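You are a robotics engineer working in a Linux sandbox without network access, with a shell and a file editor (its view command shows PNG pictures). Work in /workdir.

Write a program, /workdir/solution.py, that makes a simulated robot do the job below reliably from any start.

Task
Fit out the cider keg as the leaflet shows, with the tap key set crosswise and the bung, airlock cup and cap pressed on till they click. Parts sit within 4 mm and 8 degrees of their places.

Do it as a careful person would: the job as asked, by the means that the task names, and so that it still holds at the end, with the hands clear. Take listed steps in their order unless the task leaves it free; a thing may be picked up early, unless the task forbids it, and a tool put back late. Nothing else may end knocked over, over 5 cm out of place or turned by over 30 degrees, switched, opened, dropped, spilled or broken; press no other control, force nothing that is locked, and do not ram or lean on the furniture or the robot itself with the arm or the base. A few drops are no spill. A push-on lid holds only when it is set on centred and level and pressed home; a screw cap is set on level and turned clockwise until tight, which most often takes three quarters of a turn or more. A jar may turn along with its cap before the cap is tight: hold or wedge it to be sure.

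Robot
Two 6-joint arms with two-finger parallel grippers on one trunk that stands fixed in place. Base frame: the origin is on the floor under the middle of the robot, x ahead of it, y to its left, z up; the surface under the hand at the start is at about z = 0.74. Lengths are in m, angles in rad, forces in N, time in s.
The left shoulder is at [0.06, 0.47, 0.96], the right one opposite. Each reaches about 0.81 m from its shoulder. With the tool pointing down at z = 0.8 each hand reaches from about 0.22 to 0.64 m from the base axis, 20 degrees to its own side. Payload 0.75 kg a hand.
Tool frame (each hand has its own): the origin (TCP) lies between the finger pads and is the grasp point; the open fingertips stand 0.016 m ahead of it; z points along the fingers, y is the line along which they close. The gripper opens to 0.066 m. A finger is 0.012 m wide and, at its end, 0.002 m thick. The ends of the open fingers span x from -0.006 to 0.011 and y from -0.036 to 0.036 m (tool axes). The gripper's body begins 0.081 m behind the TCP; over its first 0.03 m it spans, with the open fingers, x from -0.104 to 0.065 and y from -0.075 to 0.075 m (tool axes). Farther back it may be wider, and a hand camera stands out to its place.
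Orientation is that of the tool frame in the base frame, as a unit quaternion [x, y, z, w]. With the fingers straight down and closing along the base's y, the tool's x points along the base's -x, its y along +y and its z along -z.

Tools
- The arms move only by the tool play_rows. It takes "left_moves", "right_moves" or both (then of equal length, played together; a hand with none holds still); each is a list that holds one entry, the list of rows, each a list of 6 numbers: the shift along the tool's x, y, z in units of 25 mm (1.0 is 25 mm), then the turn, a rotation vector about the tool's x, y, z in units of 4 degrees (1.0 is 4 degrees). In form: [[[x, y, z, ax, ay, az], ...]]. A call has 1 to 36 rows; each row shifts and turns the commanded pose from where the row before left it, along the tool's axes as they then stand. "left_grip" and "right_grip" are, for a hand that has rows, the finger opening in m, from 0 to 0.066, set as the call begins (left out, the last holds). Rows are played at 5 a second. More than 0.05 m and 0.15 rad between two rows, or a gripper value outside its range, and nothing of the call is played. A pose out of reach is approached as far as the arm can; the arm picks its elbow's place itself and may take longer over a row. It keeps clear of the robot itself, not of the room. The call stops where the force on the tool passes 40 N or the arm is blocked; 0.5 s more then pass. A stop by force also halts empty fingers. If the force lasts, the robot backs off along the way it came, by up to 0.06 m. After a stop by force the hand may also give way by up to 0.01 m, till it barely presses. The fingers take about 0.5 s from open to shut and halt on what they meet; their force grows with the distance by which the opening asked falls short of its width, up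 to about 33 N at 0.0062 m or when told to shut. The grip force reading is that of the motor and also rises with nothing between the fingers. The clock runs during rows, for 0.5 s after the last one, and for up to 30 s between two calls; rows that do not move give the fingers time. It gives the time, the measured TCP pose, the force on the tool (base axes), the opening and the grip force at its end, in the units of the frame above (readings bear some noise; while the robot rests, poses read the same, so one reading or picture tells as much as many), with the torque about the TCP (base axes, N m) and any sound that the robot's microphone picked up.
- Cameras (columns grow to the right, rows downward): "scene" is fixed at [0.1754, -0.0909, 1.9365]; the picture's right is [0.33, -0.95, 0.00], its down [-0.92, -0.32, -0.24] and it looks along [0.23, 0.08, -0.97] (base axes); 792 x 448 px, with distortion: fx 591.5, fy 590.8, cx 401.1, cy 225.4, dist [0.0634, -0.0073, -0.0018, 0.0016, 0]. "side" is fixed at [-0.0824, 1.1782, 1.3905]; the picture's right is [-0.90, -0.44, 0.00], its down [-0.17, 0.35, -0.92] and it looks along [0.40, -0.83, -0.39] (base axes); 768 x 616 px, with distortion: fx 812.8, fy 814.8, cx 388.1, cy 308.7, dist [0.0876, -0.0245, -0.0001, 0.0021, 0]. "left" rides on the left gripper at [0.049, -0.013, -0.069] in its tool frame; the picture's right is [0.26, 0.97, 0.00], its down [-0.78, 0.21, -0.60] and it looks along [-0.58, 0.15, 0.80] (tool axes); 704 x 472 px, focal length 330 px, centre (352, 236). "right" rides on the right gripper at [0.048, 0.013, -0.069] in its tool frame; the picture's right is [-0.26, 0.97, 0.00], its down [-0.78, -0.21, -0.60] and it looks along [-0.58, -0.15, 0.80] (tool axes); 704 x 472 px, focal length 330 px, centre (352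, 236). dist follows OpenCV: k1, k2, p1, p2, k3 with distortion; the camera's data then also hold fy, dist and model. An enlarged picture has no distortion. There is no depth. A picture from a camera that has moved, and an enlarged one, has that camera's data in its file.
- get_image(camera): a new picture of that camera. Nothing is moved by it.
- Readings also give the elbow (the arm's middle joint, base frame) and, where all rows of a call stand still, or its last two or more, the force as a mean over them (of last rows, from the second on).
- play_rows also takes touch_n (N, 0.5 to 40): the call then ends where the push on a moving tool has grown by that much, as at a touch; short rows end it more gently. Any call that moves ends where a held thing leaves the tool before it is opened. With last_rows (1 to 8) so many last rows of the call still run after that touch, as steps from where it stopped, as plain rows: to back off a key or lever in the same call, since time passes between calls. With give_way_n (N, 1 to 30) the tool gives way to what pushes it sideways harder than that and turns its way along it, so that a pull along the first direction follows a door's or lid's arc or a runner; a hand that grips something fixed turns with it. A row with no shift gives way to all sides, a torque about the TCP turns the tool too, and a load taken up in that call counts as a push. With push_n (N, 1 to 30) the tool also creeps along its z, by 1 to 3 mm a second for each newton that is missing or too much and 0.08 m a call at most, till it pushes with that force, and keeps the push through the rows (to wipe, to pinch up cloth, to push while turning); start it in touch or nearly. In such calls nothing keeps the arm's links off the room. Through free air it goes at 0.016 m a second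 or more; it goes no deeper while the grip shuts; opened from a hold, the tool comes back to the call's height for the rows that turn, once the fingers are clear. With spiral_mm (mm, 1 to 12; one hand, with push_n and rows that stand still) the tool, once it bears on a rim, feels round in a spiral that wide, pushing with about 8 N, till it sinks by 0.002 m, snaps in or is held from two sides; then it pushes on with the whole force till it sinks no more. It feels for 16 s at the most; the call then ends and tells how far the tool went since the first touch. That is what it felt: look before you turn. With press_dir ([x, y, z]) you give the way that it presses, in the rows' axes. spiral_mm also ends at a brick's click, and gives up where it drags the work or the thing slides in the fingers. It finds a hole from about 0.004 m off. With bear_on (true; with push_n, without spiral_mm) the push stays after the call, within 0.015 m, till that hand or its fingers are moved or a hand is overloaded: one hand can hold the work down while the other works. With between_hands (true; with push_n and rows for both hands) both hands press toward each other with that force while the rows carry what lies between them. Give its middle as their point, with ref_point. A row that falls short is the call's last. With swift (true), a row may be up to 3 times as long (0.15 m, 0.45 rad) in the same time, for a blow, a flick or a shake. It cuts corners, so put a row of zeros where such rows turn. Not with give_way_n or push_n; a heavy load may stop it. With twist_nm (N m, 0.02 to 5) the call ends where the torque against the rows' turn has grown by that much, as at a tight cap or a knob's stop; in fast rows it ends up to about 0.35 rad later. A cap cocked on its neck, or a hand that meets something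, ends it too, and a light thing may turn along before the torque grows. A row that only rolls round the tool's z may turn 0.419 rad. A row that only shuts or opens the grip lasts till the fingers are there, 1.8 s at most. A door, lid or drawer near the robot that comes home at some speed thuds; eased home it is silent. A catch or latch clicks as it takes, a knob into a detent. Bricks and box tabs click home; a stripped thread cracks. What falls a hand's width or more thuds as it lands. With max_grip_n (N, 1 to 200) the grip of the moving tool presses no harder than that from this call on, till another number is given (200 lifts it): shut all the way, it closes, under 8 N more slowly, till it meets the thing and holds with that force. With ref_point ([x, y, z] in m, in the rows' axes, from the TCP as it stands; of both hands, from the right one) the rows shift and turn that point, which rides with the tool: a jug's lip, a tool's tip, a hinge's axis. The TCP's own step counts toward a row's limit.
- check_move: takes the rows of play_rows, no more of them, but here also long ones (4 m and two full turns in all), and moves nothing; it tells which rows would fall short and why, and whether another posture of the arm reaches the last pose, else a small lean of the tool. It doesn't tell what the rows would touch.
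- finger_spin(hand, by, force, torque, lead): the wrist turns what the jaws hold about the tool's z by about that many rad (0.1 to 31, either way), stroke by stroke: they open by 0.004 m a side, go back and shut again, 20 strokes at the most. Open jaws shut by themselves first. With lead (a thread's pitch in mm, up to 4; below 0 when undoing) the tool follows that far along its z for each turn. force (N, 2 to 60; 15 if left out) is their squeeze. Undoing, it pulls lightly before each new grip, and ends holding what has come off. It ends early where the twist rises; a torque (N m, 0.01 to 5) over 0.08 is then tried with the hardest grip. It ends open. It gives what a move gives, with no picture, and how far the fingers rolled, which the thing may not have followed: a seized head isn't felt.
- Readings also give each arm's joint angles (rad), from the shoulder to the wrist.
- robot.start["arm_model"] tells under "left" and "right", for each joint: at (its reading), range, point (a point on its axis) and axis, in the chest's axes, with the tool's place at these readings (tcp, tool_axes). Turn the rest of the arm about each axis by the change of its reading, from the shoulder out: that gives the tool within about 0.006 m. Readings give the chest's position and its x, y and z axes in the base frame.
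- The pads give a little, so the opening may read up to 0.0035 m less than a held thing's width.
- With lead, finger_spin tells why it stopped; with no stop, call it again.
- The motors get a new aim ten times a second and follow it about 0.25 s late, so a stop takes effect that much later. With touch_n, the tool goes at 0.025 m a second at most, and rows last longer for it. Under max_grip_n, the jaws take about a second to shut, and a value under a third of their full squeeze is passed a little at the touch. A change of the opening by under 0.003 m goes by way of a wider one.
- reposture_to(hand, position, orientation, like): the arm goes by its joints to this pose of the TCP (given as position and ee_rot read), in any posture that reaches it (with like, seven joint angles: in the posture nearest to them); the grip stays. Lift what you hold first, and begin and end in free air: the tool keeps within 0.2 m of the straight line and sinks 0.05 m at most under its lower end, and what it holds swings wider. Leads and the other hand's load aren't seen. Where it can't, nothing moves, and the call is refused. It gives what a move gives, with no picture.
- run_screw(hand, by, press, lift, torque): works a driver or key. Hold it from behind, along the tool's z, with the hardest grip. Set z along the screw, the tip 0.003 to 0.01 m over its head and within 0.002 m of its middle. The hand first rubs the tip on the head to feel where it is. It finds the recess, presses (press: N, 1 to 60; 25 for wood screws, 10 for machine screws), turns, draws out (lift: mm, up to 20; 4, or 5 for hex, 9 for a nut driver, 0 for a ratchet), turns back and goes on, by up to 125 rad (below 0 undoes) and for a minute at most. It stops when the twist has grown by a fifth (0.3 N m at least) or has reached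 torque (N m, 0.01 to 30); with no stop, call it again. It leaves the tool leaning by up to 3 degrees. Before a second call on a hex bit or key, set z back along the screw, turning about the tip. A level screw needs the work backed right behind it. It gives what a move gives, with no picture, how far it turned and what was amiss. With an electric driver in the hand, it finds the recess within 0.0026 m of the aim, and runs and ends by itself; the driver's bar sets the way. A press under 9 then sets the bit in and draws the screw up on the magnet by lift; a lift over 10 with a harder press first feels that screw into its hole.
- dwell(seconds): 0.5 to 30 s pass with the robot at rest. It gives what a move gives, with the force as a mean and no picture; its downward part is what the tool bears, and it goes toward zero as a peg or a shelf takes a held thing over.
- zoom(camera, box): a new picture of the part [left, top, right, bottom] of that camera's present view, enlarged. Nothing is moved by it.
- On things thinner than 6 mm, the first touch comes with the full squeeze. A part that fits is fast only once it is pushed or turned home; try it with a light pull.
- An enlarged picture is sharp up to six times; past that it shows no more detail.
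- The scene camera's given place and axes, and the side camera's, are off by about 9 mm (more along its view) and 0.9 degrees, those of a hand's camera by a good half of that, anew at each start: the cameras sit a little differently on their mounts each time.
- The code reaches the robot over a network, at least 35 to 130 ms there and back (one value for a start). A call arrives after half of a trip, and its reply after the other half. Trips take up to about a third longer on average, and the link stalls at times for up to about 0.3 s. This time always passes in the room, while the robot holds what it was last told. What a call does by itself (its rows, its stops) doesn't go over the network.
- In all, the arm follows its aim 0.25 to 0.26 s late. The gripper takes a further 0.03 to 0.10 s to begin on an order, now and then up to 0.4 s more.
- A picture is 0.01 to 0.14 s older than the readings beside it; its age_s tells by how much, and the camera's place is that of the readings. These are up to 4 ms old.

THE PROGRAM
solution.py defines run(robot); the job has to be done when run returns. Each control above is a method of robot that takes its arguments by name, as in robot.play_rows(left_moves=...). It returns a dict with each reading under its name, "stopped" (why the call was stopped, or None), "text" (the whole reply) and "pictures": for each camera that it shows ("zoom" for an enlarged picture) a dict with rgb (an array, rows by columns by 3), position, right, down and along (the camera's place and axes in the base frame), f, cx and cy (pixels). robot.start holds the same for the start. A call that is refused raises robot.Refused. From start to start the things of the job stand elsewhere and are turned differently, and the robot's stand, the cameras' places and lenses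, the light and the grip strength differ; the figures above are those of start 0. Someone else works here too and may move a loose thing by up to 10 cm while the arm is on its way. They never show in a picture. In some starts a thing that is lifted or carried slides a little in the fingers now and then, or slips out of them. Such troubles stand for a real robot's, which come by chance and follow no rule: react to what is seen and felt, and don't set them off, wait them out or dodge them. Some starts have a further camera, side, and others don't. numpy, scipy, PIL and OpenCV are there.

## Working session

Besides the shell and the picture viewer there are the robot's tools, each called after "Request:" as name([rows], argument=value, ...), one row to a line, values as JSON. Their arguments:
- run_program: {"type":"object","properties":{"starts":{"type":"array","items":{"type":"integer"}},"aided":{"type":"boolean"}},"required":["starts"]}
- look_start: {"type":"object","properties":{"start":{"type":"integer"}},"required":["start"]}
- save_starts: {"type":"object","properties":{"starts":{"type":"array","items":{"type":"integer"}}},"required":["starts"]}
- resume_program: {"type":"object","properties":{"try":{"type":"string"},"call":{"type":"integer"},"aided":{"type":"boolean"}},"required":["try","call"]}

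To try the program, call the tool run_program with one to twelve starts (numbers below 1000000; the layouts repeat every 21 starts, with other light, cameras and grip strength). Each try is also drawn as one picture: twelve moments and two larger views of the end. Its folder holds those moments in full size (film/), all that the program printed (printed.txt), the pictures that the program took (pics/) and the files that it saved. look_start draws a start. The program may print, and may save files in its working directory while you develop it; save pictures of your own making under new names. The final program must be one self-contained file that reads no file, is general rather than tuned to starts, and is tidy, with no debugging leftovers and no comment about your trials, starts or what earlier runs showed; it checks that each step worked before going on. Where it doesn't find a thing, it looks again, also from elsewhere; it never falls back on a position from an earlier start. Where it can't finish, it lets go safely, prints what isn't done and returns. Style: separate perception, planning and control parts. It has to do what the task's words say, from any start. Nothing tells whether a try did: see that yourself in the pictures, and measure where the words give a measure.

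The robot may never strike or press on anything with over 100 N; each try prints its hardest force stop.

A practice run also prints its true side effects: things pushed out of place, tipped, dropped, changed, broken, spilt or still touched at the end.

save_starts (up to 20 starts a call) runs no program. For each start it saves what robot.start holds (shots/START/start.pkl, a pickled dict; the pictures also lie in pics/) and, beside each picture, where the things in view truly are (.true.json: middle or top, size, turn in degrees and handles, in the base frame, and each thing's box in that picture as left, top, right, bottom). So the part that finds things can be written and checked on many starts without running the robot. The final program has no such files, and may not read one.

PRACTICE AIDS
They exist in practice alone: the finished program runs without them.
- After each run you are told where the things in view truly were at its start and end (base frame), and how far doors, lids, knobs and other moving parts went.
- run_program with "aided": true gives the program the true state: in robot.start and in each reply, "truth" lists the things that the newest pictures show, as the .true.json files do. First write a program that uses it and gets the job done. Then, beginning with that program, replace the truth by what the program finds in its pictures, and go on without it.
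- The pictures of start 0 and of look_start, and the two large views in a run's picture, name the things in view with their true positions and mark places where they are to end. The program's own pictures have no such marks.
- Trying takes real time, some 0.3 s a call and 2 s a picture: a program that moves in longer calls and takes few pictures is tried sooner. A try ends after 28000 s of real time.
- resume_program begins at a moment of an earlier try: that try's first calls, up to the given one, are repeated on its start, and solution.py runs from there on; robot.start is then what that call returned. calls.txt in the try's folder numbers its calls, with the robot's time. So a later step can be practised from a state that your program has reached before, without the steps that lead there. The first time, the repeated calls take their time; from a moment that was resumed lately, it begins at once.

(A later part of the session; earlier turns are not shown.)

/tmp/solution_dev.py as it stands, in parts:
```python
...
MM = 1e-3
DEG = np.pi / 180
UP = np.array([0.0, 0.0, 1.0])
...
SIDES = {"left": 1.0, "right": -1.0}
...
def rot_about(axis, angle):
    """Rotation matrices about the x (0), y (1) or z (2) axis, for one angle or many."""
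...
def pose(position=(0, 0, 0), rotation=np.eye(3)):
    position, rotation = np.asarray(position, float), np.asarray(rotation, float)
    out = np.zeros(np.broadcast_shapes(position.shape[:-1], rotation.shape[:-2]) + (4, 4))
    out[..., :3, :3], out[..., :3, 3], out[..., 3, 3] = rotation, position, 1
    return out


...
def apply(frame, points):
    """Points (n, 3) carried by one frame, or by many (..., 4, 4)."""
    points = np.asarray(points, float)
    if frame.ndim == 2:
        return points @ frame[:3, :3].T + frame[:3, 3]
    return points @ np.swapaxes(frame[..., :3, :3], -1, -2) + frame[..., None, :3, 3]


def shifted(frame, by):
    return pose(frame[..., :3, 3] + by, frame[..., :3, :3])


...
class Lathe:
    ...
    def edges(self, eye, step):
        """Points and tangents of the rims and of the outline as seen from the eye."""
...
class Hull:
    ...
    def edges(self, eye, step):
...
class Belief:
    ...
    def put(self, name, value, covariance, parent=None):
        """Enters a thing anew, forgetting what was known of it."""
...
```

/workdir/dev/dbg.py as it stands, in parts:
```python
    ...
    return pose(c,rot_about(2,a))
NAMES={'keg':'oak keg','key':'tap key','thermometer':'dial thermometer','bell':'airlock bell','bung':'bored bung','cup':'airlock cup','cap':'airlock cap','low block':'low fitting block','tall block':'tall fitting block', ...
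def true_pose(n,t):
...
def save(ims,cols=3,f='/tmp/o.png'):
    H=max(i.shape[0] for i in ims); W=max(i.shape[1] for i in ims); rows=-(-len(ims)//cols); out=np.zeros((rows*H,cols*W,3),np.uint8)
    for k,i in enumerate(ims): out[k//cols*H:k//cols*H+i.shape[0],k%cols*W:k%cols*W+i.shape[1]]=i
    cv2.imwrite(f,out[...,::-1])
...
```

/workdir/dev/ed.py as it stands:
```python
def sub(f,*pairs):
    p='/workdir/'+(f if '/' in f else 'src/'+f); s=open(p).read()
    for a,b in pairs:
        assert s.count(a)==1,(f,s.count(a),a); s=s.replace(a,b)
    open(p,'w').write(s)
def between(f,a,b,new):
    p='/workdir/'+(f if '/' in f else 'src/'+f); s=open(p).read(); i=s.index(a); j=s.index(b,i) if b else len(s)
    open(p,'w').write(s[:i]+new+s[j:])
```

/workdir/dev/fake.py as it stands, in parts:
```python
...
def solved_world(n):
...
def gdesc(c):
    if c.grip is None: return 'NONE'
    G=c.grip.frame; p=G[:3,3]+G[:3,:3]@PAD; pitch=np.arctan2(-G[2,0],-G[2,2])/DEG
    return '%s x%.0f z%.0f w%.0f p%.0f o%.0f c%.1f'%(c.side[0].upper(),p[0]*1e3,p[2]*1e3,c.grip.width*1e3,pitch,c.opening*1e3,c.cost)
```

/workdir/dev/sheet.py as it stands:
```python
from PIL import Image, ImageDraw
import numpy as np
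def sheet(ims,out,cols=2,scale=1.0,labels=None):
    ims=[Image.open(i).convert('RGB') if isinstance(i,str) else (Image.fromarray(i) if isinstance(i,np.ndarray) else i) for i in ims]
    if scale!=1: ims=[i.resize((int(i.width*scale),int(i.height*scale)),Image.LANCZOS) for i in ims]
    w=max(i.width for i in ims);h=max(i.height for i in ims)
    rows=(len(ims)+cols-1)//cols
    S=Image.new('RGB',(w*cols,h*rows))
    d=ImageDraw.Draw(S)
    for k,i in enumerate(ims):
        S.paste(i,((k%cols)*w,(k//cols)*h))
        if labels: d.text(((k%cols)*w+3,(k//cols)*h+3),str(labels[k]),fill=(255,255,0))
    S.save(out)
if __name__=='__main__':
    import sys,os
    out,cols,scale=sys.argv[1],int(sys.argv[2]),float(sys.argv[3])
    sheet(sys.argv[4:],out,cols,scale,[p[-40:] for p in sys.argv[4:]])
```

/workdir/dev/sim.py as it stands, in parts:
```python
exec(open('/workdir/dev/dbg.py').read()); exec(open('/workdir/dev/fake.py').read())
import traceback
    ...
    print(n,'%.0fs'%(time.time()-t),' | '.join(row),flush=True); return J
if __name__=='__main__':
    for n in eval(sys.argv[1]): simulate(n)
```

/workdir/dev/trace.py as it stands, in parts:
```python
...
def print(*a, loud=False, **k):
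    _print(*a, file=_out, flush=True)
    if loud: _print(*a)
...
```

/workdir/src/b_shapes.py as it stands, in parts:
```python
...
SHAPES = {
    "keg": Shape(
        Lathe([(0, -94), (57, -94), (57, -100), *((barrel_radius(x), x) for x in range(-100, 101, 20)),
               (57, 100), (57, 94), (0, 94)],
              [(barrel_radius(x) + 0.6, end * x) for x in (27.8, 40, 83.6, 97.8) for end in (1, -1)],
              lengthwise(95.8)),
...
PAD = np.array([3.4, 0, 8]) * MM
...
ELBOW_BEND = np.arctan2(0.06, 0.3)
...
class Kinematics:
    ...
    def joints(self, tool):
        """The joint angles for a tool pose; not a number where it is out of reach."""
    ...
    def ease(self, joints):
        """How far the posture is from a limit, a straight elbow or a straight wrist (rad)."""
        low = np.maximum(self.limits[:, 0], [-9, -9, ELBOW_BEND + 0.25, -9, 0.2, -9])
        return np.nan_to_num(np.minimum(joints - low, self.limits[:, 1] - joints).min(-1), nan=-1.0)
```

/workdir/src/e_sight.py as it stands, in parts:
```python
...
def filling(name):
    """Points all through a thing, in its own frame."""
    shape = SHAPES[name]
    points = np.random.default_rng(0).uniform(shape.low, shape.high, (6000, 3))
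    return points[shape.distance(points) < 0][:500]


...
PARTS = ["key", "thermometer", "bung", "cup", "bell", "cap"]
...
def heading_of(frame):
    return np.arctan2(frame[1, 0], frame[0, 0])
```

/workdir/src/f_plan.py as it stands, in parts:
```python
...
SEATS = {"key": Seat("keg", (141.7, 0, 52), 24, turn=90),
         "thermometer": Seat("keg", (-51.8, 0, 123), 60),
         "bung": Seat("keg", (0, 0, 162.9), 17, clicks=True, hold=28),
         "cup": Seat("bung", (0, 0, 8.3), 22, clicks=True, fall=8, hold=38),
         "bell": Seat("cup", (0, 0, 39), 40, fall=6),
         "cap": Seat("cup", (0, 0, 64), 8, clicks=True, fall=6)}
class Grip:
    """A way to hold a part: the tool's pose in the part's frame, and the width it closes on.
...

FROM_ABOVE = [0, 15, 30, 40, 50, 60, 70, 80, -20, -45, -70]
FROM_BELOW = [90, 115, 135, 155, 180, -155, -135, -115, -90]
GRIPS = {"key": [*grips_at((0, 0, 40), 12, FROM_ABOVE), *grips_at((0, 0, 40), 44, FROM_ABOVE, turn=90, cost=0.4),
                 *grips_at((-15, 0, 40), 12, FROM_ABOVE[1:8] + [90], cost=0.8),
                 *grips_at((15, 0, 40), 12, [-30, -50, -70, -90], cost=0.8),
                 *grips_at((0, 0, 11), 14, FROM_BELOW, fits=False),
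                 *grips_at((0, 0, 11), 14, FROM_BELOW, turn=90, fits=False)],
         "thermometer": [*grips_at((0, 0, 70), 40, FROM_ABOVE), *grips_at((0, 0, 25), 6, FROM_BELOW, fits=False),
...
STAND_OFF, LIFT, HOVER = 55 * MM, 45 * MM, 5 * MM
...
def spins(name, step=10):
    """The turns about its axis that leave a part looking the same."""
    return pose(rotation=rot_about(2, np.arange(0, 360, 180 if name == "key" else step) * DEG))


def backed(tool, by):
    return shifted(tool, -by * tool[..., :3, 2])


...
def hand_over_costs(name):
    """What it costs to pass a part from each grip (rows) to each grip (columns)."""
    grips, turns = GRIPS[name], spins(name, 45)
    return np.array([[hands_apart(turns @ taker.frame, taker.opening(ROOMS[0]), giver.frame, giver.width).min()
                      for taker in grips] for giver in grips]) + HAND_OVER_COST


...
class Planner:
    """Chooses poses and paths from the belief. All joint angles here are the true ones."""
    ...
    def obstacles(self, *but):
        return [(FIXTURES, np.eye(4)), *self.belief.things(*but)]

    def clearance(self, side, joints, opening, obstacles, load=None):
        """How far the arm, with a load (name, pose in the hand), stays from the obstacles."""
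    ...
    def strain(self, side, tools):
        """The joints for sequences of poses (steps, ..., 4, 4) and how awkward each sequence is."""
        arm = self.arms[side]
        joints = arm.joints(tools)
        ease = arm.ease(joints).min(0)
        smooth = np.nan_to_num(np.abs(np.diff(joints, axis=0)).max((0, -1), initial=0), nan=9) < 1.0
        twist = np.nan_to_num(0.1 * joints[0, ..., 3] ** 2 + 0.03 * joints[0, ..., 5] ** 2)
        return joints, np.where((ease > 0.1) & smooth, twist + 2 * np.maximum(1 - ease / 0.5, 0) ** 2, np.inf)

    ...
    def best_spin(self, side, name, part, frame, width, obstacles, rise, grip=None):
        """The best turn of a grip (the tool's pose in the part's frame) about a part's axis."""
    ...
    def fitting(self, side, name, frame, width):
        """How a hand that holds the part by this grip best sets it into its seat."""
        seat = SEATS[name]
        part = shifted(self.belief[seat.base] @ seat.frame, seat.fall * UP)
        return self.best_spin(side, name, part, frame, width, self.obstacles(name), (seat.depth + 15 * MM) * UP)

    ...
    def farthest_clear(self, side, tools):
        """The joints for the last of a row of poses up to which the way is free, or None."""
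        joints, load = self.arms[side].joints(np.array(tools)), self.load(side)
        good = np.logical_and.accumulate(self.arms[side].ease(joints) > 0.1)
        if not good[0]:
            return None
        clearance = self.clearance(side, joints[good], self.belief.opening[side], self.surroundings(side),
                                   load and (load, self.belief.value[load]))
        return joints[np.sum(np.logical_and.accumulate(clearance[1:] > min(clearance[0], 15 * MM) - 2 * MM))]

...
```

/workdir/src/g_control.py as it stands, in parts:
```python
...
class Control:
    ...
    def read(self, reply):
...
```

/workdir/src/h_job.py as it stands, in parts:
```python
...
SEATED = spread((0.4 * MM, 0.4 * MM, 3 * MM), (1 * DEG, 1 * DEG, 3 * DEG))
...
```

```bash
cd /workdir && (python dev/sim.py "range(0,21,2)" > /tmp/a.txt 2>&1 & python dev/sim.py "range(1,21,2)" > /tmp/b.txt 2>&1; wait); cat /tmp/a.txt /tmp/b.txt | sort -n | sed 's/ o[0-9]* / /g' | cut -c1-330
```

```text
0 6s key L x0 z40 w44 p15 c1.1 | the L x0 z25 w6 p155 c9.0 | the R x0 z70 w40 p60 c1.9 | bun L x0 z30 w36 p30 c0.5 | cup R x0 z58 w36 p50 c0.8 | bel R x0 z41 w22 p60 c1.4 | cap R x0 z17 w42 p50 c1.1
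1 9s key L x0 z40 w44 p30 c15.4 | key R x0 z11 w14 p-115 c8.4 | key L x0 z40 w44 p-0 c1.4 | the L x0 z70 w40 p40 c0.9 | bun L x0 z30 w36 p30 c0.6 | !!no hand can take the cup | bel R x0 z41 w22 p40 c0.7 | cap R x0 z17 w42 p40 c0.7
2 4s key L x-15 z40 w12 p40 c3.8 | the L x0 z25 w6 p180 c7.2 | the R x0 z70 w40 p30 c0.1 | bun R x0 z30 w36 p40 c1.1 | cup R x0 z58 w36 p30 c0.3 | bel R x0 z41 w22 p30 c0.6 | cap R x0 z17 w42 p30 c0.7
3 6s key L x0 z40 w44 p15 c1.1 | the L x0 z25 w6 p-135 c8.2 | the R x0 z70 w40 p30 c0.1 | bun L x0 z30 w36 p30 c0.5 | cup R x0 z58 w36 p30 c0.6 | bel R x0 z41 w22 p30 c0.6 | cap R x0 z17 w42 p30 c0.6
4 7s key L x-15 z40 w12 p40 c10.9 | key R x-15 z40 w12 p60 c3.5 | the L x0 z25 w6 p180 c7.2 | the R x0 z70 w40 p30 c0.1 | bun L x0 z30 w36 p30 c1.4 | cup R x0 z58 w36 p30 c0.3 | bel R x0 z41 w22 p40 c1.3 | cap R x0 z17 w42 p30 c0.7
5 5s key L x0 z40 w44 p40 c17.3 | key R x0 z11 w14 p-115 c10.2 | key L x-15 z40 w12 p40 c3.2 | the L x0 z25 w6 p180 c7.2 | the R x0 z70 w40 p30 c0.1 | bun L x0 z30 w36 p30 c0.5 | cup R x0 z58 w36 p30 c0.3 | bel L x0 z41 w22 p30 c0.7 | cap R x0 z17 w42 p30 c0.7
6 5s key L x-15 z40 w12 p40 c10.8 | key R x-15 z40 w12 p60 c3.4 | the L x0 z25 w6 p180 c7.2 | the R x0 z70 w40 p30 c0.1 | bun L x0 z30 w36 p30 c0.8 | cup R x0 z58 w36 p30 c0.3 | bel R x0 z41 w22 p40 c1.0 | cap R x0 z17 w42 p30 c0.7
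7 4s key L x0 z40 w44 p15 c1.1 | the L x0 z25 w6 p-155 c7.2 | the R x0 z70 w40 p30 c0.1 | bun L x0 z30 w36 p30 c0.5 | cup L x0 z58 w36 p30 c0.2 | bel L x0 z41 w22 p40 c0.8 | cap R x0 z17 w42 p30 c0.7
8 4s key L x15 z40 w12 p-30 c12.3 | key R x-15 z40 w12 p40 c4.0 | the L x0 z25 w6 p155 c7.6 | the R x0 z70 w40 p50 c0.4 | bun L x0 z30 w36 p40 c0.6 | cup R x0 z58 w36 p40 c0.5 | bel R x0 z41 w22 p50 c0.9 | cap R x0 z17 w42 p40 c0.8
9 4s !!no hand can take the key | the L x0 z25 w6 p155 c8.9 | the R x0 z70 w40 p70 c1.8 | bun L x0 z30 w36 p30 c0.4 | cup L x0 z58 w36 p30 c0.3 | bel L x0 z41 w22 p40 c1.4 | !!no hand can take the cap
10 3s key L x-15 z40 w12 p40 c11.7 | key R x-15 z40 w12 p70 c4.5 | the L x0 z25 w6 p180 c7.2 | the R x0 z70 w40 p30 c0.1 | bun R x0 z30 w36 p40 c1.3 | cup R x0 z58 w36 p30 c0.3 | bel R x0 z41 w22 p30 c0.7 | cap R x0 z17 w42 p30 c0.7
11 4s !!no hand can take the key | the L x0 z25 w6 p180 c7.3 | the R x0 z70 w40 p40 c0.2 | bun L x0 z30 w36 p30 c0.5 | cup R x0 z58 w36 p40 c0.5 | bel R x0 z41 w22 p50 c0.9 | cap R x0 z17 w42 p40 c1.1
12 3s key L x0 z40 w44 p30 c1.4 | the L x0 z25 w6 p180 c7.6 | the R x0 z70 w40 p50 c0.5 | bun L x0 z30 w36 p50 c1.2 | cup R x0 z58 w36 p40 c0.4 | bel R x0 z41 w22 p40 c0.9 | cap R x0 z17 w42 p40 c0.7
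13 3s !!no hand can take the key | the L x0 z25 w6 p180 c8.3 | the R x0 z70 w40 p60 c1.2 | bun R x0 z30 w36 p50 c1.0 | cup R x0 z58 w36 p50 c0.7 | bel R x0 z41 w22 p50 c1.1 | cap R x0 z17 w42 p50 c1.0
14 5s key L x0 z40 w44 p-0 c1.8 | the L x0 z70 w40 p70 c3.9 | bun L x0 z30 w36 p30 c0.5 | cup L x0 z58 w36 p30 c0.3 | bel L x0 z41 w22 p40 c2.1 | cap R x0 z17 w42 p30 c14.5 | cap L x0 z8 w42 p-135 c8.0 | cap R x0 z17 w42 p60 c1.0
15 3s !!no hand can take the key | the L x0 z25 w6 p180 c7.5 | the R x0 z70 w40 p50 c0.4 | bun L x0 z30 w36 p50 c2.0 | cup R x0 z58 w36 p40 c0.4 | bel R x0 z41 w22 p40 c0.9 | cap R x0 z17 w42 p40 c0.7
16 4s key L x0 z40 w44 p30 c17.8 | key R x0 z11 w14 p135 c10.8 | key L x-15 z40 w12 p50 c3.8 | the L x0 z25 w6 p180 c7.1 | the R x0 z70 w40 p30 c0.1 | bun L x0 z30 w36 p40 c1.5 | cup R x0 z58 w36 p30 c0.3 | bel R x0 z41 w22 p30 c0.7 | cap R x0 z17 w42 p30 c0.6
17 3s !!no hand can take the key | the L x0 z25 w6 p180 c7.7 | the R x0 z70 w40 p50 c0.7 | bun R x0 z30 w36 p40 c1.5 | cup R x0 z58 w36 p40 c0.6 | bel R x0 z41 w22 p50 c1.0 | cap R x0 z17 w42 p50 c1.0
18 3s key L x-15 z40 w12 p40 c3.3 | the L x0 z70 w40 p30 c0.4 | bun L x0 z30 w36 p40 c1.3 | cup R x0 z58 w36 p40 c0.4 | bel R x0 z41 w22 p40 c0.7 | cap R x0 z17 w42 p40 c0.7
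19 3s !!no hand can take the key | the L x0 z25 w6 p-135 c7.7 | the R x0 z70 w40 p40 c0.2 | bun L x0 z30 w36 p30 c0.5 | cup R x0 z58 w36 p40 c0.8 | bel R x0 z41 w22 p50 c1.0 | cap R x0 z17 w42 p40 c0.9
20 4s key L x0 z40 w44 p15 c1.2 | the L x0 z25 w6 p180 c7.2 | the R x0 z70 w40 p30 c0.1 | bun L x0 z30 w36 p30 c0.5 | cup L x0 z58 w36 p30 c0.3 | bel R x0 z41 w22 p30 c0.6 | cap R x0 z17 w42 p40 c1.4
```

```bash
cd /workdir && cat > dev/map.py <<'EOF'
exec(open('/workdir/dev/dbg.py').read()); exec(open('/workdir/dev/fake.py').read())
def top(B,label,S=380):
    im=np.full((330,400,3),255,np.uint8)
    def px(p): return (int(200-(p[1]-0.1)*S),int(320-(p[0]-0.02)*S))
    xs,ys=np.meshgrid(np.arange(0.1,0.85,0.002),np.arange(-0.45,0.62,0.002))
    cols=dict(keg=(160,110,60),key=(255,0,0),thermometer=(0,0,255),bung=(200,100,0),cup=(0,200,200),bell=(200,200,0),cap=(255,0,255),leaflet=(200,200,200))
    for n in ['leaflet','keg','tall block','low block',*PARTS]:
        if n not in B: continue
        P=apply(B[n],np.vstack([filling(n),SHAPES[n].edges(np.array([0,0,3.]),0.002)[0],SHAPES[n].edges(np.array([3,0,0.]),0.002)[0]]))
        for p in P: cv2.circle(im,px(p),0,cols.get(n,(0,150,0)),-1)
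    for h in SIDES: cv2.circle(im,px((0.06,0.47*SIDES[h])),5,(0,0,0),-1)
    cv2.putText(im,label,(5,15),0,0.5,(0,0,0)); cv2.rectangle(im,(0,0),(399,329),(0,0,0)); return im
if __name__=='__main__':
    ims=[]
    for n in eval(sys.argv[1]):
        R,B,S=solved_world(n); ims.append(top(B,str(n)))
        seat=B['keg']@SEATS['key'].frame
        print(n,'keg',B['keg'][:2,3],'yaw %.0f'%(heading_of(B['keg'])/DEG),'tap',seat[:2,3],'dist L %.3f R %.3f'%tuple(np.linalg.norm(seat[:2,3]-[0.06,y]) for y in (0.47,-0.47)),'key',B['key'][:2,3],'%.0f'%(heading_of(B['key'])/DEG))
    save(ims,4)
EOF
python dev/map.py "[9,11,13,15,17,19,1,14]"
```

```text
9 keg [0.55 0.14] yaw 2 tap [0.69 0.15] dist L 0.710 R 0.882 key [0.53 0.33] -117
11 keg [0.5  0.03] yaw -3 tap [0.64 0.02] dist L 0.732 R 0.762 key [0.62 0.17] -90
13 keg [ 0.59 -0.02] yaw -87 tap [ 0.59 -0.16] dist L 0.826 R 0.616 key [0.63 0.18] -91
15 keg [ 0.56 -0.05] yaw -86 tap [ 0.57 -0.19] dist L 0.833 R 0.579 key [0.66 0.2 ] -87
17 keg [ 0.56 -0.03] yaw -102 tap [ 0.53 -0.17] dist L 0.790 R 0.559 key [0.6  0.17] -104
19 keg [0.48 0.05] yaw -13 tap [0.61 0.01] dist L 0.718 R 0.736 key [0.58 0.26] -67
1 keg [0.41 0.07] yaw -133 tap [ 0.31 -0.03] dist L 0.561 R 0.505 key [0.62 0.22] -115
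14 keg [0.39 0.18] yaw -1 tap [0.53 0.18] dist L 0.551 R 0.800 key [0.55 0.38] -88
```

View /tmp/o.png

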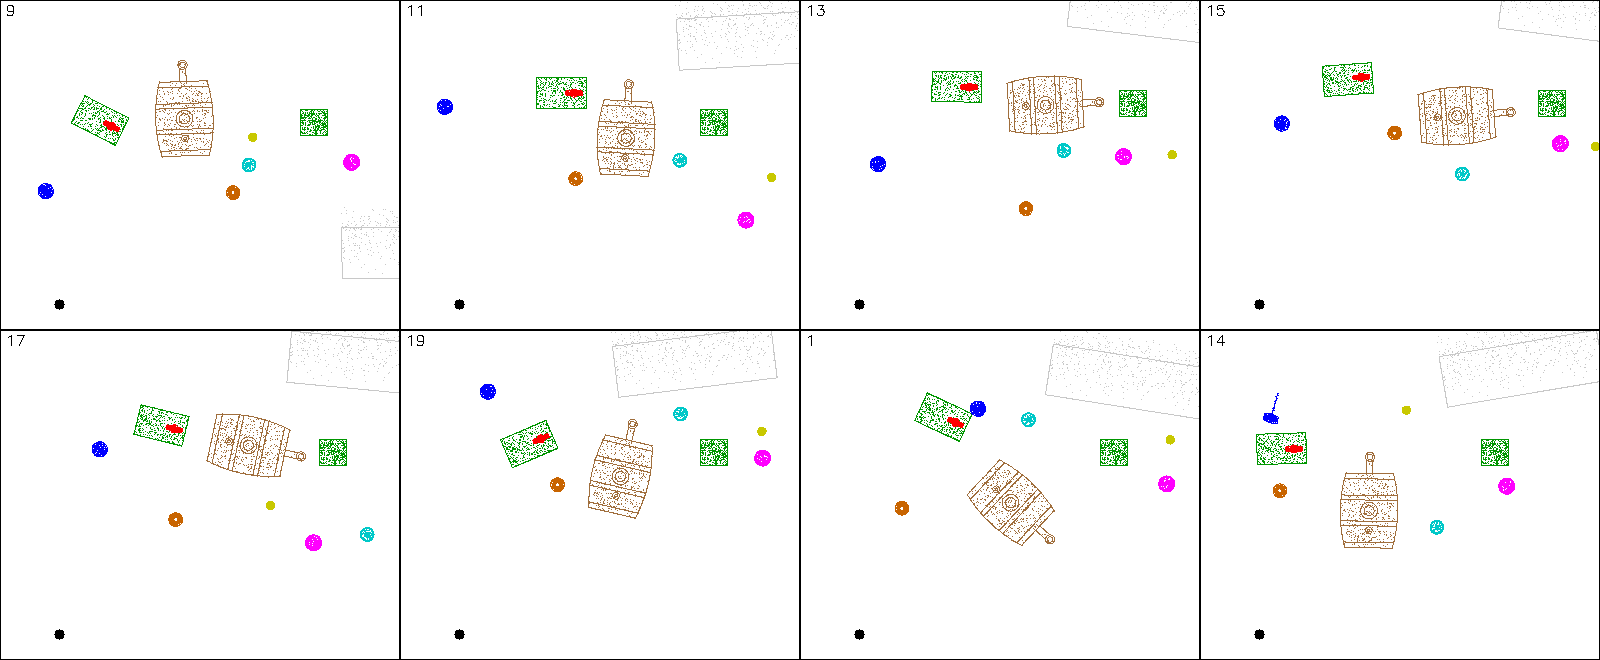

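```bash
cd /workdir && cat > /tmp/t1.py <<'EOF'
exec(open('/workdir/dev/dbg.py').read()); exec(open('/workdir/dev/fake.py').read())
def gd(g):
    G=g.frame; p=G[:3,3]+G[:3,:3]@PAD; return 'x%.0f z%.0f w%.0f p%.0f'%(p[0]*1e3,p[2]*1e3,g.width*1e3,np.arctan2(-G[2,0],-G[2,2])/DEG)
def show(n,name,pre=()):
    R,B,S=solved_world(n); P=Planner(B)
    for k in pre: B.put(k,SEATS[k].frame,SEATED,SEATS[k].base)
    print('==',n,name,B[name][:3,3],B[name][:3,2])
    for side in SIDES:
        f=[(g,P.fitting(side,name,g.frame,g.width).cost) for g in GRIPS[name] if g.fits]
        print(' fit',side,' | '.join('%s %.1f'%(gd(g),c) for g,c in f if c<np.inf))
        rise=(LIFT+(SEATS[name].depth if B.parent[name] else 0))*UP
        f=[(g,P.best_spin(side,name,B[name],g.frame,g.width,P.obstacles(name),rise,g).cost) for g in GRIPS[name]]
        print(' pick',side,' | '.join('%s %.1f'%(gd(g),c) for g,c in f if c<np.inf))
if __name__=='__main__':
    show(1,'cup',PARTS[:3]); show(9,'cap',PARTS[:5]); show(14,'cap',PARTS[:5])
    for n in (13,15,17,19,11,5,16): show(n,'key')
    H=hand_over_costs('key'); G=GRIPS['key']
    for i,g in enumerate(G):
        if g.fits or i<22: print(gd(g),'->',' | '.join('%s %.1f'%(gd(h),H[i,j]-6) for j,h in enumerate(G) if H[i,j]<np.inf and h.fits))
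EOF
python /tmp/t1.py
```

```text
== 1 cup [0.63 0.03 0.74] [0. 0. 1.]
 fit left x0 z58 w36 p-0 1.4 | x0 z58 w36 p15 0.1 | x0 z58 w36 p30 0.1 | x0 z58 w36 p40 0.1 | x0 z58 w36 p50 0.2 | x0 z58 w36 p60 0.3 | x0 z58 w36 p70 0.3 | x0 z58 w36 p80 0.4
 pick left 
 fit right x0 z58 w36 p30 0.9 | x0 z58 w36 p40 0.1 | x0 z58 w36 p50 0.2 | x0 z58 w36 p60 0.3 | x0 z58 w36 p70 0.3 | x0 z58 w36 p80 0.5
 pick right 
== 9 cap [ 0.43 -0.3   0.74] [0. 0. 1.]
 fit left x0 z17 w42 p30 0.1 | x0 z17 w42 p40 0.1 | x0 z17 w42 p50 0.2 | x0 z17 w42 p60 0.3 | x0 z17 w42 p70 0.3 | x0 z17 w42 p80 0.4
 pick left 
 fit right 
 pick right x0 z17 w42 p-0 0.3 | x0 z17 w42 p15 0.5 | x0 z17 w42 p30 0.6 | x0 z17 w42 p40 0.6 | x0 z17 w42 p50 0.6 | x0 z17 w42 p-20 0.4 | x0 z17 w42 p-45 0.8
== 14 cap [ 0.45 -0.18  0.74] [0. 0. 1.]
 fit left x0 z17 w42 p-0 0.1 | x0 z17 w42 p15 0.1 | x0 z17 w42 p30 0.1 | x0 z17 w42 p40 0.2 | x0 z17 w42 p50 0.2 | x0 z17 w42 p60 0.3 | x0 z17 w42 p70 0.3 | x0 z17 w42 p80 0.4
 pick left 
 fit right x0 z17 w42 p60 0.5 | x0 z17 w42 p70 0.4 | x0 z17 w42 p80 0.6
 pick right x0 z17 w42 p-0 0.3 | x0 z17 w42 p15 0.4 | x0 z17 w42 p30 0.5 | x0 z17 w42 p40 0.6 | x0 z17 w42 p50 0.6 | x0 z17 w42 p-20 0.5 | x0 z17 w42 p-45 0.9
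== 13 key [0.63 0.18 0.79] [0. 0. 1.]
 fit left 
 pick left x0 z40 w44 p30 0.7 | x0 z40 w44 p40 0.6 | x0 z40 w44 p50 1.0 | x0 z40 w44 p60 1.0 | x0 z40 w44 p70 1.1 | x0 z40 w44 p80 2.1 | x0 z40 w44 p-20 1.4 | x0 z40 w44 p-45 0.9 | x0 z40 w44 p-70 1.0
 fit right x0 z40 w44 p30 0.7 | x0 z40 w44 p40 0.7 | x0 z40 w44 p50 0.8 | x0 z40 w44 p60 1.0 | x0 z40 w44 p70 1.4 | x-15 z40 w12 p40 2.1 | x-15 z40 w12 p50 2.3 | x-15 z40 w12 p60 2.2 | x-15 z40 w12 p70 2.1 | x-15 z40 w12 p80 2.4
 pick right 
== 15 key [0.66 0.2  0.79] [ 0. -0.  1.]
 fit left 
 pick left x0 z40 w44 p30 0.9 | x0 z40 w44 p40 0.7 | x0 z40 w44 p50 0.8 | x0 z40 w44 p60 0.9 | x0 z40 w44 p70 1.4 | x0 z40 w44 p-45 0.7 | x0 z40 w44 p-70 1.1
 fit right x0 z40 w44 p-0 1.4 | x0 z40 w44 p15 0.3 | x0 z40 w44 p30 0.3 | x0 z40 w44 p40 0.3 | x0 z40 w44 p50 0.4 | x0 z40 w44 p60 0.6 | x0 z40 w44 p70 0.9 | x0 z40 w44 p80 1.3 | x-15 z40 w12 p40 2.4 | x-15 z40 w12 p50 2.5 | x-15 z40 w12 p60 2.3 | x-15 z40 w12 p70 2.3 | x-15 z40 w12 p80 2.9
 pick right 
== 17 key [0.6  0.17 0.79] [ 0. -0.  1.]
 fit left 
 pick left x0 z40 w44 p15 1.0 | x0 z40 w44 p30 0.5 | x0 z40 w44 p40 1.2 | x0 z40 w44 p60 2.1 | x0 z40 w44 p70 1.6 | x0 z40 w44 p80 3.0 | x0 z40 w44 p-20 1.2 | x0 z40 w44 p-70 1.3
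 fit right x0 z40 w44 p-0 0.4 | x0 z40 w44 p15 0.1 | x0 z40 w44 p30 0.2 | x0 z40 w44 p40 0.2 | x0 z40 w44 p50 0.3 | x0 z40 w44 p60 0.4 | x0 z40 w44 p70 0.5 | x0 z40 w44 p80 0.7 | x-15 z40 w12 p40 1.9 | x-15 z40 w12 p50 2.0 | x-15 z40 w12 p60 1.9 | x-15 z40 w12 p70 1.9 | x-15 z40 w12 p80 2.0
 pick right 
== 19 key [0.58 0.26 0.79] [-0. -0.  1.]
 fit left 
 pick left x0 z40 w12 p-0 0.5 | x0 z40 w12 p15 0.4 | x0 z40 w12 p30 0.5 | x0 z40 w12 p40 0.5 | x0 z40 w12 p50 0.6 | x0 z40 w12 p-20 0.5 | x0 z40 w12 p-45 0.5 | x0 z40 w12 p-70 0.9 | x0 z40 w44 p-0 0.6 | x0 z40 w44 p15 0.5 | x0 z40 w44 p30 0.5 | x0 z40 w44 p40 0.6 | x0 z40 w44 p50 0.6 | x0 z40 w44 p60 0.6 | x0 z40 w44 p-20 0.6 | x0 z40 w44 p-45 0.6 | x-15 z40 w12 p15 0.4 | x-15 z40 w12 p30 0.5 | x-15 z40 w12 p40 0.5 | x-15 z40 w12 p50 0.6 | x15 z40 w12 p-30 0.5 | x15 z40 w12 p-50 0.5 | x15 z40 w12 p-70 0.8
 fit right 
 pick right 
== 11 key [0.62 0.17 0.79] [0. 0. 1.]
 fit left 
 pick left x0 z40 w12 p40 1.4 | x0 z40 w12 p50 1.4 | x0 z40 w12 p-45 1.3 | x0 z40 w44 p30 0.6 | x0 z40 w44 p40 0.9 | x0 z40 w44 p-20 1.0 | x-15 z40 w12 p40 1.2 | x-15 z40 w12 p50 1.3 | x15 z40 w12 p-50 1.3
 fit right 
 pick right 
== 5 key [0.63 0.14 0.79] [0. 0. 1.]
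 fit left x-15 z40 w12 p40 2.3 | x-15 z40 w12 p50 2.2 | x-15 z40 w12 p60 2.2 | x-15 z40 w12 p70 2.4 | x-15 z40 w12 p80 2.7
 pick left x0 z40 w44 p30 0.9 | x0 z40 w44 p40 0.7 | x0 z40 w44 p50 0.8 | x0 z40 w44 p60 0.9 | x0 z40 w44 p70 1.1 | x0 z40 w44 p-45 0.7
 fit right x-15 z40 w12 p40 1.9 | x-15 z40 w12 p50 1.9
 pick right 
== 16 key [0.65 0.21 0.79] [0. 0. 1.]
 fit left x-15 z40 w12 p50 2.8 | x-15 z40 w12 p60 2.7 | x-15 z40 w12 p70 2.8 | x-15 z40 w12 p80 3.2
 pick left x0 z40 w44 p30 0.6 | x0 z40 w44 p40 0.9 | x0 z40 w44 p60 2.1 | x0 z40 w44 p70 1.8 | x0 z40 w44 p-20 1.2 | x0 z40 w44 p-45 1.6 | x0 z40 w44 p-70 1.4
 fit right 
 pick right 
x0 z40 w12 p-0 -> 
x0 z40 w12 p15 -> 
x0 z40 w12 p30 -> 
x0 z40 w12 p40 -> 
x0 z40 w12 p50 -> x-15 z40 w12 p50 2.4
x0 z40 w12 p60 -> x-15 z40 w12 p40 2.2 | x-15 z40 w12 p50 2.4 | x-15 z40 w12 p60 2.5
x0 z40 w12 p70 -> x-15 z40 w12 p30 2.1 | x-15 z40 w12 p40 2.2 | x-15 z40 w12 p50 2.3 | x-15 z40 w12 p60 2.4 | x-15 z40 w12 p70 2.5 | x-15 z40 w12 p80 2.5
x0 z40 w12 p80 -> x-15 z40 w12 p30 2.1 | x-15 z40 w12 p40 2.2 | x-15 z40 w12 p50 2.3 | x-15 z40 w12 p60 2.4 | x-15 z40 w12 p70 2.4 | x-15 z40 w12 p80 2.4
x0 z40 w12 p-20 -> 
x0 z40 w12 p-45 -> x-15 z40 w12 p30 2.4 | x-15 z40 w12 p40 2.4 | x-15 z40 w12 p50 2.5
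x0 z40 w12 p-70 -> x-15 z40 w12 p15 2.0 | x-15 z40 w12 p30 2.1 | x-15 z40 w12 p40 2.2 | x-15 z40 w12 p50 2.3 | x-15 z40 w12 p60 2.4 | x-15 z40 w12 p70 2.5 | x-15 z40 w12 p80 2.5
x0 z40 w44 p-0 -> x-15 z40 w12 p80 2.3
x0 z40 w44 p15 -> 
x0 z40 w44 p30 -> 
x0 z40 w44 p40 -> 
x0 z40 w44 p50 -> 
x0 z40 w44 p60 -> 
x0 z40 w44 p70 -> 
x0 z40 w44 p80 -> 
x0 z40 w44 p-20 -> 
x0 z40 w44 p-45 -> 
x0 z40 w44 p-70 -> 
x-15 z40 w12 p15 -> x-15 z40 w12 p80 0.5
x-15 z40 w12 p30 -> x-15 z40 w12 p70 0.1 | x-15 z40 w12 p80 0.0
x-15 z40 w12 p40 -> x-15 z40 w12 p60 0.2 | x-15 z40 w12 p70 0.1 | x-15 z40 w12 p80 0.2
x-15 z40 w12 p50 -> x0 z40 w12 p50 2.4 | x-15 z40 w12 p50 0.5 | x-15 z40 w12 p60 0.4 | x-15 z40 w12 p70 0.3 | x-15 z40 w12 p80 0.3
x-15 z40 w12 p60 -> x0 z40 w12 p40 2.2 | x0 z40 w12 p50 2.4 | x0 z40 w12 p60 2.5 | x-15 z40 w12 p40 0.3 | x-15 z40 w12 p50 0.4 | x-15 z40 w12 p60 0.5 | x-15 z40 w12 p70 0.6 | x-15 z40 w12 p80 0.5
x-15 z40 w12 p70 -> x0 z40 w12 p-0 2.0 | x0 z40 w12 p30 2.1 | x0 z40 w12 p40 2.2 | x0 z40 w12 p50 2.3 | x0 z40 w12 p60 2.4 | x0 z40 w12 p70 2.5 | x0 z40 w12 p80 2.5 | x-15 z40 w12 p30 0.2 | x-15 z40 w12 p40 0.1 | x-15 z40 w12 p50 0.2 | x-15 z40 w12 p60 0.3 | x-15 z40 w12 p70 0.3 | x-15 z40 w12 p80 0.3
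x-15 z40 w12 p80 -> x0 z40 w12 p-0 1.8 | x0 z40 w12 p15 2.1 | x0 z40 w12 p30 2.1 | x0 z40 w12 p40 2.2 | x0 z40 w12 p50 2.3 | x0 z40 w12 p60 2.4 | x0 z40 w12 p70 2.4 | x0 z40 w12 p80 2.4 | x-15 z40 w12 p15 0.3 | x-15 z40 w12 p30 0.0 | x-15 z40 w12 p40 0.1 | x-15 z40 w12 p50 0.1 | x-15 z40 w12 p60 0.2 | x-15 z40 w12 p70 0.2 | x-15 z40 w12 p80 0.2
```

```bash
cd /workdir && cat > /tmp/t2.py <<'EOF'
exec(open('/workdir/dev/dbg.py').read()); exec(open('/workdir/dev/fake.py').read())
R,B,S=solved_world(1); P=Planner(B); name='cup'
print(B.arms['left'].limits.T)
for k in PARTS[:3]: B.put(k,SEATS[k].frame,SEATED,SEATS[k].base)
for side in SIDES:
    A=B.arms[side]; to=B[name][:2,3]-A.shoulder[:2]; h0=np.arctan2(to[1],to[0])/DEG; print(side,'heading',h0)
    for p in range(25,95,5):
        g=Grip((0,0,58),36,p); row=[]
        for dh in range(-40,41,10):
            T=pose(B[name][:3,3],rot_about(2,(h0+dh)*DEG))@g.frame
            q=A.joints(np.stack([T,backed(T,0.02),backed(T,0.055),shifted(T,0.045*UP)]))
            if np.isnan(q).any(): row.append('      -      '); continue
            c=P.clearance(side,q[:3],0.058,P.obstacles(name)).min()
            row.append('%.2f %.2f %3.0f'%((q[:,2]-ELBOW_BEND).min(),q[:,4].min(),c*1e3))
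        print(p,' | '.join(row))
EOF
python /tmp/t2.py
```

```text
[[-3.05 -1.82  0.03 -3.05 -1.83 -3.05]
 [ 3.05  1.22  3.11  3.05  2.2   3.05]]
left heading -38.180024026834815
25       -       |       -       |       -       |       -       |       -       |       -       |       -       |       -       |       -      
30       -       |       -       |       -       |       -       |       -       |       -       |       -       |       -       |       -      
35       -       |       -       |       -       |       -       |       -       |       -       |       -       |       -       |       -      
40       -       |       -       | 0.28 0.69  11 | 0.41 0.57   0 | 0.45 0.53  -8 | 0.41 0.57  -9 | 0.28 0.69 -14 |       -       |       -      
45       -       | 0.28 0.74   3 | 0.50 0.55  -2 | 0.60 0.41  -4 | 0.63 0.35 -18 | 0.60 0.41 -19 | 0.50 0.55 -22 | 0.28 0.74 -21 |       -      
50       -       | 0.46 0.67  -5 | 0.64 0.46 -14 | 0.72 0.27 -15 | 0.75 0.17 -21 | 0.72 0.27 -32 | 0.64 0.46 -31 | 0.46 0.67 -29 |       -      
55 0.22 0.86   5 | 0.57 0.63 -11 | 0.73 0.41 -24 | 0.81 0.20 -28 | 0.84 0.01 -23 | 0.81 0.20 -46 | 0.73 0.41 -42 | 0.57 0.63 -35 | 0.22 0.86 -36
60 0.34 0.84  -1 | 0.64 0.61 -13 | 0.80 0.40 -22 | 0.88 0.20 -40 | 0.91 0.03 -39 | 0.88 0.20 -44 | 0.80 0.40 -45 | 0.64 0.61 -48 | 0.34 0.84 -41
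65 0.41 0.84  -2 | 0.69 0.62 -12 | 0.84 0.42 -25 | 0.93 0.23 -48 | 0.96 0.11 -48 | 0.93 0.23 -62 | 0.84 0.42 -63 | 0.69 0.62 -57 | 0.41 0.84 -48
70 0.44 0.85  -3 | 0.72 0.65 -10 | 0.88 0.47 -26 | 0.96 0.32 -47 | 0.99 0.25 -51 | 0.96 0.32 -75 | 0.88 0.47 -81 | 0.72 0.65 -76 | 0.44 0.85 -64
75 0.45 0.88 -14 | 0.73 0.69 -13 | 0.89 0.54 -26 | 0.98 0.43 -47 | 1.01 0.39 -53 | 0.98 0.43 -82 | 0.89 0.54 -99 | 0.73 0.69 -95 | 0.45 0.88 -79
80 0.44 0.91 -26 | 0.73 0.75 -23 | 0.89 0.63 -24 | 0.98 0.54 -48 | 1.01 0.51 -49 | 0.98 0.54 -83 | 0.89 0.63 -112 | 0.73 0.75 -112 | 0.44 0.91 -96
85 0.40 0.96 -39 | 0.71 0.82 -34 | 0.87 0.72 -27 | 0.97 0.66 -47 | 1.00 0.64 -53 | 0.97 0.66 -84 | 0.87 0.72 -103 | 0.71 0.82 -105 | 0.40 0.96 -111
90 0.32 1.00 -52 | 0.67 0.89 -33 | 0.84 0.81 -27 | 0.94 0.76 -47 | 0.97 0.75 -52 | 0.94 0.76 -79 | 0.84 0.81 -86 | 0.67 0.89 -100 | 0.32 1.00 -100
right heading 41.17660551496141
25       -       |       -       |       -       |       -       |       -       |       -       |       -       |       -       |       -      
30       -       |       -       |       -       |       -       |       -       |       -       |       -       |       -       |       -      
35       -       |       -       |       -       |       -       |       -       |       -       |       -       |       -       |       -      
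40       -       |       -       |       -       |       -       |       -       |       -       |       -       |       -       |       -      
45       -       |       -       |       -       |       -       |       -       |       -       |       -       |       -       |       -      
50       -       |       -       |       -       | 0.31 0.37  11 | 0.37 0.29  23 | 0.31 0.37  34 |       -       |       -       |       -      
55       -       |       -       | 0.33 0.45 -10 | 0.48 0.24   6 | 0.53 0.11  20 | 0.48 0.24  34 | 0.33 0.45  45 |       -       |       -      
60       -       |       -       | 0.46 0.43 -18 | 0.59 0.21   1 | 0.63 0.04  19 | 0.59 0.21  34 | 0.46 0.43  37 |       -       |       -      
65       -       | 0.24 0.65 -39 | 0.54 0.42 -23 | 0.66 0.21  -3 | 0.70 0.02  17 | 0.66 0.21  28 | 0.54 0.42  28 | 0.24 0.65  28 |       -      
70       -       | 0.32 0.65 -44 | 0.59 0.44 -27 | 0.71 0.24  -5 | 0.74 0.13  17 | 0.71 0.24  20 | 0.59 0.44  20 | 0.32 0.65  20 |       -      
75       -       | 0.35 0.67 -52 | 0.61 0.48 -27 | 0.73 0.33  -5 | 0.77 0.26  12 | 0.73 0.33  12 | 0.61 0.48  12 | 0.35 0.67  12 |       -      
80       -       | 0.34 0.70 -55 | 0.61 0.54 -26 | 0.73 0.43  -4 | 0.77 0.39   4 | 0.73 0.43   4 | 0.61 0.54   4 | 0.34 0.70   4 |       -      
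85       -       | 0.30 0.74 -54 | 0.59 0.62 -28 | 0.72 0.54  -6 | 0.76 0.51  -4 | 0.72 0.54  -4 | 0.59 0.62  -4 | 0.30 0.74  -4 |       -      
90       -       | 0.21 0.78 -47 | 0.55 0.70 -27 | 0.68 0.64 -11 | 0.72 0.62 -11 | 0.68 0.64 -11 | 0.55 0.70 -13 | 0.21 0.78 -13 |       -      
```

```bash
cd /workdir && cat >> /tmp/t2.py <<'EOF'
print('----')
side='right'; A=B.arms[side]; g=Grip((0,0,58),36,60)
fr=spins(name)@g.frame; tools=B[name]@fr
steps=[tools,backed(tools,0.35*STAND_OFF),backed(tools,STAND_OFF)]; lifted=[shifted(tools,0.045*UP*s) for s in (0.4,1)]
q,c=P.strain(side,np.stack(steps[::-1]+[tools]+lifted))
for i in range(36):
    if np.isfinite(q[:,i]).all(): print(i,c[i],A.ease(q[:,i]),q[2,i],np.abs(np.diff(q[:,i],axis=0)).max())
print(B.parent['cup'],B['cup'])
EOF
python /tmp/t2.py | sed -n '/----/,$p'
```

```text
----
15 inf [ 0.22  0.06 -0.06 -0.06 -0.01  0.04] [ 0.84  1.28  0.58 -1.02  0.53  1.23] 0.2576818021334565
16 inf [0.08 0.08 0.03 0.03 0.07 0.12] [ 0.79  1.19  0.76 -1.01  0.31  1.15] 0.34583196577915465
17 inf [-0.12 -0.12 -0.07 -0.07 -0.05 -0.01] [ 0.74  1.16  0.82 -0.51  0.13  0.54] 1.216604364956606
18 inf [-0.05 -0.05 -0.02 -0.02 -0.    0.03] [ 0.68  1.17  0.81  0.83  0.18 -0.9 ] 0.6336927320992485
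19 inf [0.16 0.11 0.01 0.01 0.05 0.1 ] [ 0.63  1.22  0.71  1.04  0.38 -1.2 ] 0.2791136511666321
20 inf [ 0.18  0.02 -0.12 -0.12 -0.07 -0.01] [ 0.58  1.34  0.46  0.98  0.63 -1.21] 0.27142573508837575
None [[-0.67  0.74  0.    0.63]
 [-0.74 -0.67  0.    0.03]
 [ 0.    0.    1.    0.74]
 [ 0.    0.    0.    1.  ]]
```

```bash
cd /workdir && python - <<'EOF'
exec(open('/workdir/dev/ed.py').read())
sub('f_plan.py',("""        return joints, np.where((ease > 0.1) & smooth, twist + 2 * np.maximum(1 - ease / 0.5, 0) ** 2, np.inf)""",
"""        cramp = 2 * np.maximum(1 - ease / 0.5, 0) ** 2 + 60 * np.maximum(0.1 - ease, 0)
        return joints, np.where((ease > 0.025) & smooth, twist + cramp, np.inf)"""),
("good = np.logical_and.accumulate(self.arms[side].ease(joints) > 0.1)","good = np.logical_and.accumulate(self.arms[side].ease(joints) > [0] + [0.1] * (len(tools) - 1))"),
("FROM_ABOVE = [0, 15, 30, 40, 50, 60, 70, 80, -20, -45, -70]","FROM_ABOVE = [0, 15, 30, 40, 45, 50, 55, 60, 70, 80, -20, -45, -70]"),
("FROM_ABOVE[1:8] + [90]","FROM_ABOVE[1:10] + [90]"))
EOF
cat > /tmp/t3.py <<'EOF'
exec(open('/tmp/t1.py').read().split("if __name__")[0])
show(1,'cup',PARTS[:3]); show(14,'cap',PARTS[:5])
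for n in (9,11,19):
    R,B,S=solved_world(n); P=Planner(B); K=B['keg']
    for piv in (-73,0,122):
        row=[]
        for th in (-25,-20,-15,-10,10,15,20,25):
            B.value['keg']=K@pose((piv*MM,0,0))@pose(rotation=rot_about(2,th*DEG))@pose((-piv*MM,0,0))
            c=[min(P.fitting(s,'key',g.frame,g.width).cost for g in GRIPS['key'] if g.fits) for s in SIDES]
            row.append('%d: %.1f/%.1f'%(th,*c))
        print(n,piv,' | '.join(row))
    row=[]
    for d in ((-40,0),(-30,30),(0,40),(-30,-30),(0,-40)):
        B.value['keg']=shifted(K,np.r_[d,0]*MM)
        c=[min(P.fitting(s,'key',g.frame,g.width).cost for g in GRIPS['key'] if g.fits) for s in SIDES]
        row.append('%s: %.1f/%.1f'%(d,*c))
    print(n,' | '.join(row))
EOF
python /tmp/t3.py
```

```text
== 1 cup [0.63 0.03 0.74] [0. 0. 1.]
 fit left x0 z58 w36 p-0 1.4 | x0 z58 w36 p15 0.1 | x0 z58 w36 p30 0.1 | x0 z58 w36 p40 0.1 | x0 z58 w36 p45 0.2 | x0 z58 w36 p50 0.2 | x0 z58 w36 p55 0.3 | x0 z58 w36 p60 0.3 | x0 z58 w36 p70 0.3 | x0 z58 w36 p80 0.4
 pick left x0 z58 w36 p40 5.2
 fit right x0 z58 w36 p30 0.9 | x0 z58 w36 p40 0.1 | x0 z58 w36 p45 0.1 | x0 z58 w36 p50 0.2 | x0 z58 w36 p55 0.2 | x0 z58 w36 p60 0.3 | x0 z58 w36 p70 0.3 | x0 z58 w36 p80 0.5
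 pick right 
== 14 cap [ 0.45 -0.18  0.74] [0. 0. 1.]
 fit left x0 z17 w42 p-0 0.1 | x0 z17 w42 p15 0.1 | x0 z17 w42 p30 0.1 | x0 z17 w42 p40 0.2 | x0 z17 w42 p45 0.2 | x0 z17 w42 p50 0.2 | x0 z17 w42 p55 0.3 | x0 z17 w42 p60 0.3 | x0 z17 w42 p70 0.3 | x0 z17 w42 p80 0.4
 pick left 
 fit right x0 z17 w42 p55 0.8 | x0 z17 w42 p60 0.5 | x0 z17 w42 p70 0.4 | x0 z17 w42 p80 0.6
 pick right x0 z17 w42 p-0 0.3 | x0 z17 w42 p15 0.4 | x0 z17 w42 p30 0.5 | x0 z17 w42 p40 0.6 | x0 z17 w42 p45 0.6 | x0 z17 w42 p50 0.6 | x0 z17 w42 p55 1.1 | x0 z17 w42 p-20 0.5 | x0 z17 w42 p-45 0.9
9 -73 -25: inf/inf | -20: inf/inf | -15: inf/inf | -10: inf/inf | 10: inf/inf | 15: 2.8/inf | 20: 2.4/inf | 25: 2.1/inf
9 0 -25: inf/inf | -20: inf/inf | -15: inf/inf | -10: inf/inf | 10: inf/inf | 15: 3.0/inf | 20: 2.5/inf | 25: 2.2/inf
9 122 -25: inf/inf | -20: inf/inf | -15: inf/inf | -10: inf/inf | 10: inf/inf | 15: 7.0/inf | 20: 2.9/inf | 25: 2.6/inf
9 (-40, 0): inf/inf | (-30, 30): inf/inf | (0, 40): inf/inf | (-30, -30): inf/inf | (0, -40): inf/inf
11 -73 -25: inf/2.1 | -20: inf/2.4 | -15: inf/2.8 | -10: inf/inf | 10: inf/inf | 15: 2.9/inf | 20: 2.4/inf | 25: 2.1/inf
11 0 -25: inf/2.3 | -20: inf/2.7 | -15: inf/4.0 | -10: inf/inf | 10: inf/inf | 15: 3.8/inf | 20: 2.6/inf | 25: 2.3/inf
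11 122 -25: inf/3.3 | -20: inf/7.0 | -15: inf/inf | -10: inf/inf | 10: inf/inf | 15: inf/inf | 20: 4.8/inf | 25: 2.8/inf
11 (-40, 0): inf/inf | (-30, 30): inf/inf | (0, 40): inf/inf | (-30, -30): inf/inf | (0, -40): inf/inf
19 -73 -25: inf/2.4 | -20: inf/2.0 | -15: inf/2.1 | -10: inf/2.3 | 10: inf/inf | 15: 7.6/inf | 20: 2.7/inf | 25: 2.3/inf
19 0 -25: inf/2.1 | -20: inf/2.1 | -15: inf/2.2 | -10: inf/2.4 | 10: inf/inf | 15: inf/inf | 20: 2.9/inf | 25: 2.5/inf
19 122 -25: inf/2.4 | -20: inf/2.4 | -15: inf/2.5 | -10: inf/2.7 | 10: inf/inf | 15: inf/inf | 20: 7.4/inf | 25: 3.0/inf
19 (-40, 0): inf/2.5 | (-30, 30): inf/3.6 | (0, 40): inf/inf | (-30, -30): inf/2.4 | (0, -40): inf/2.9
```

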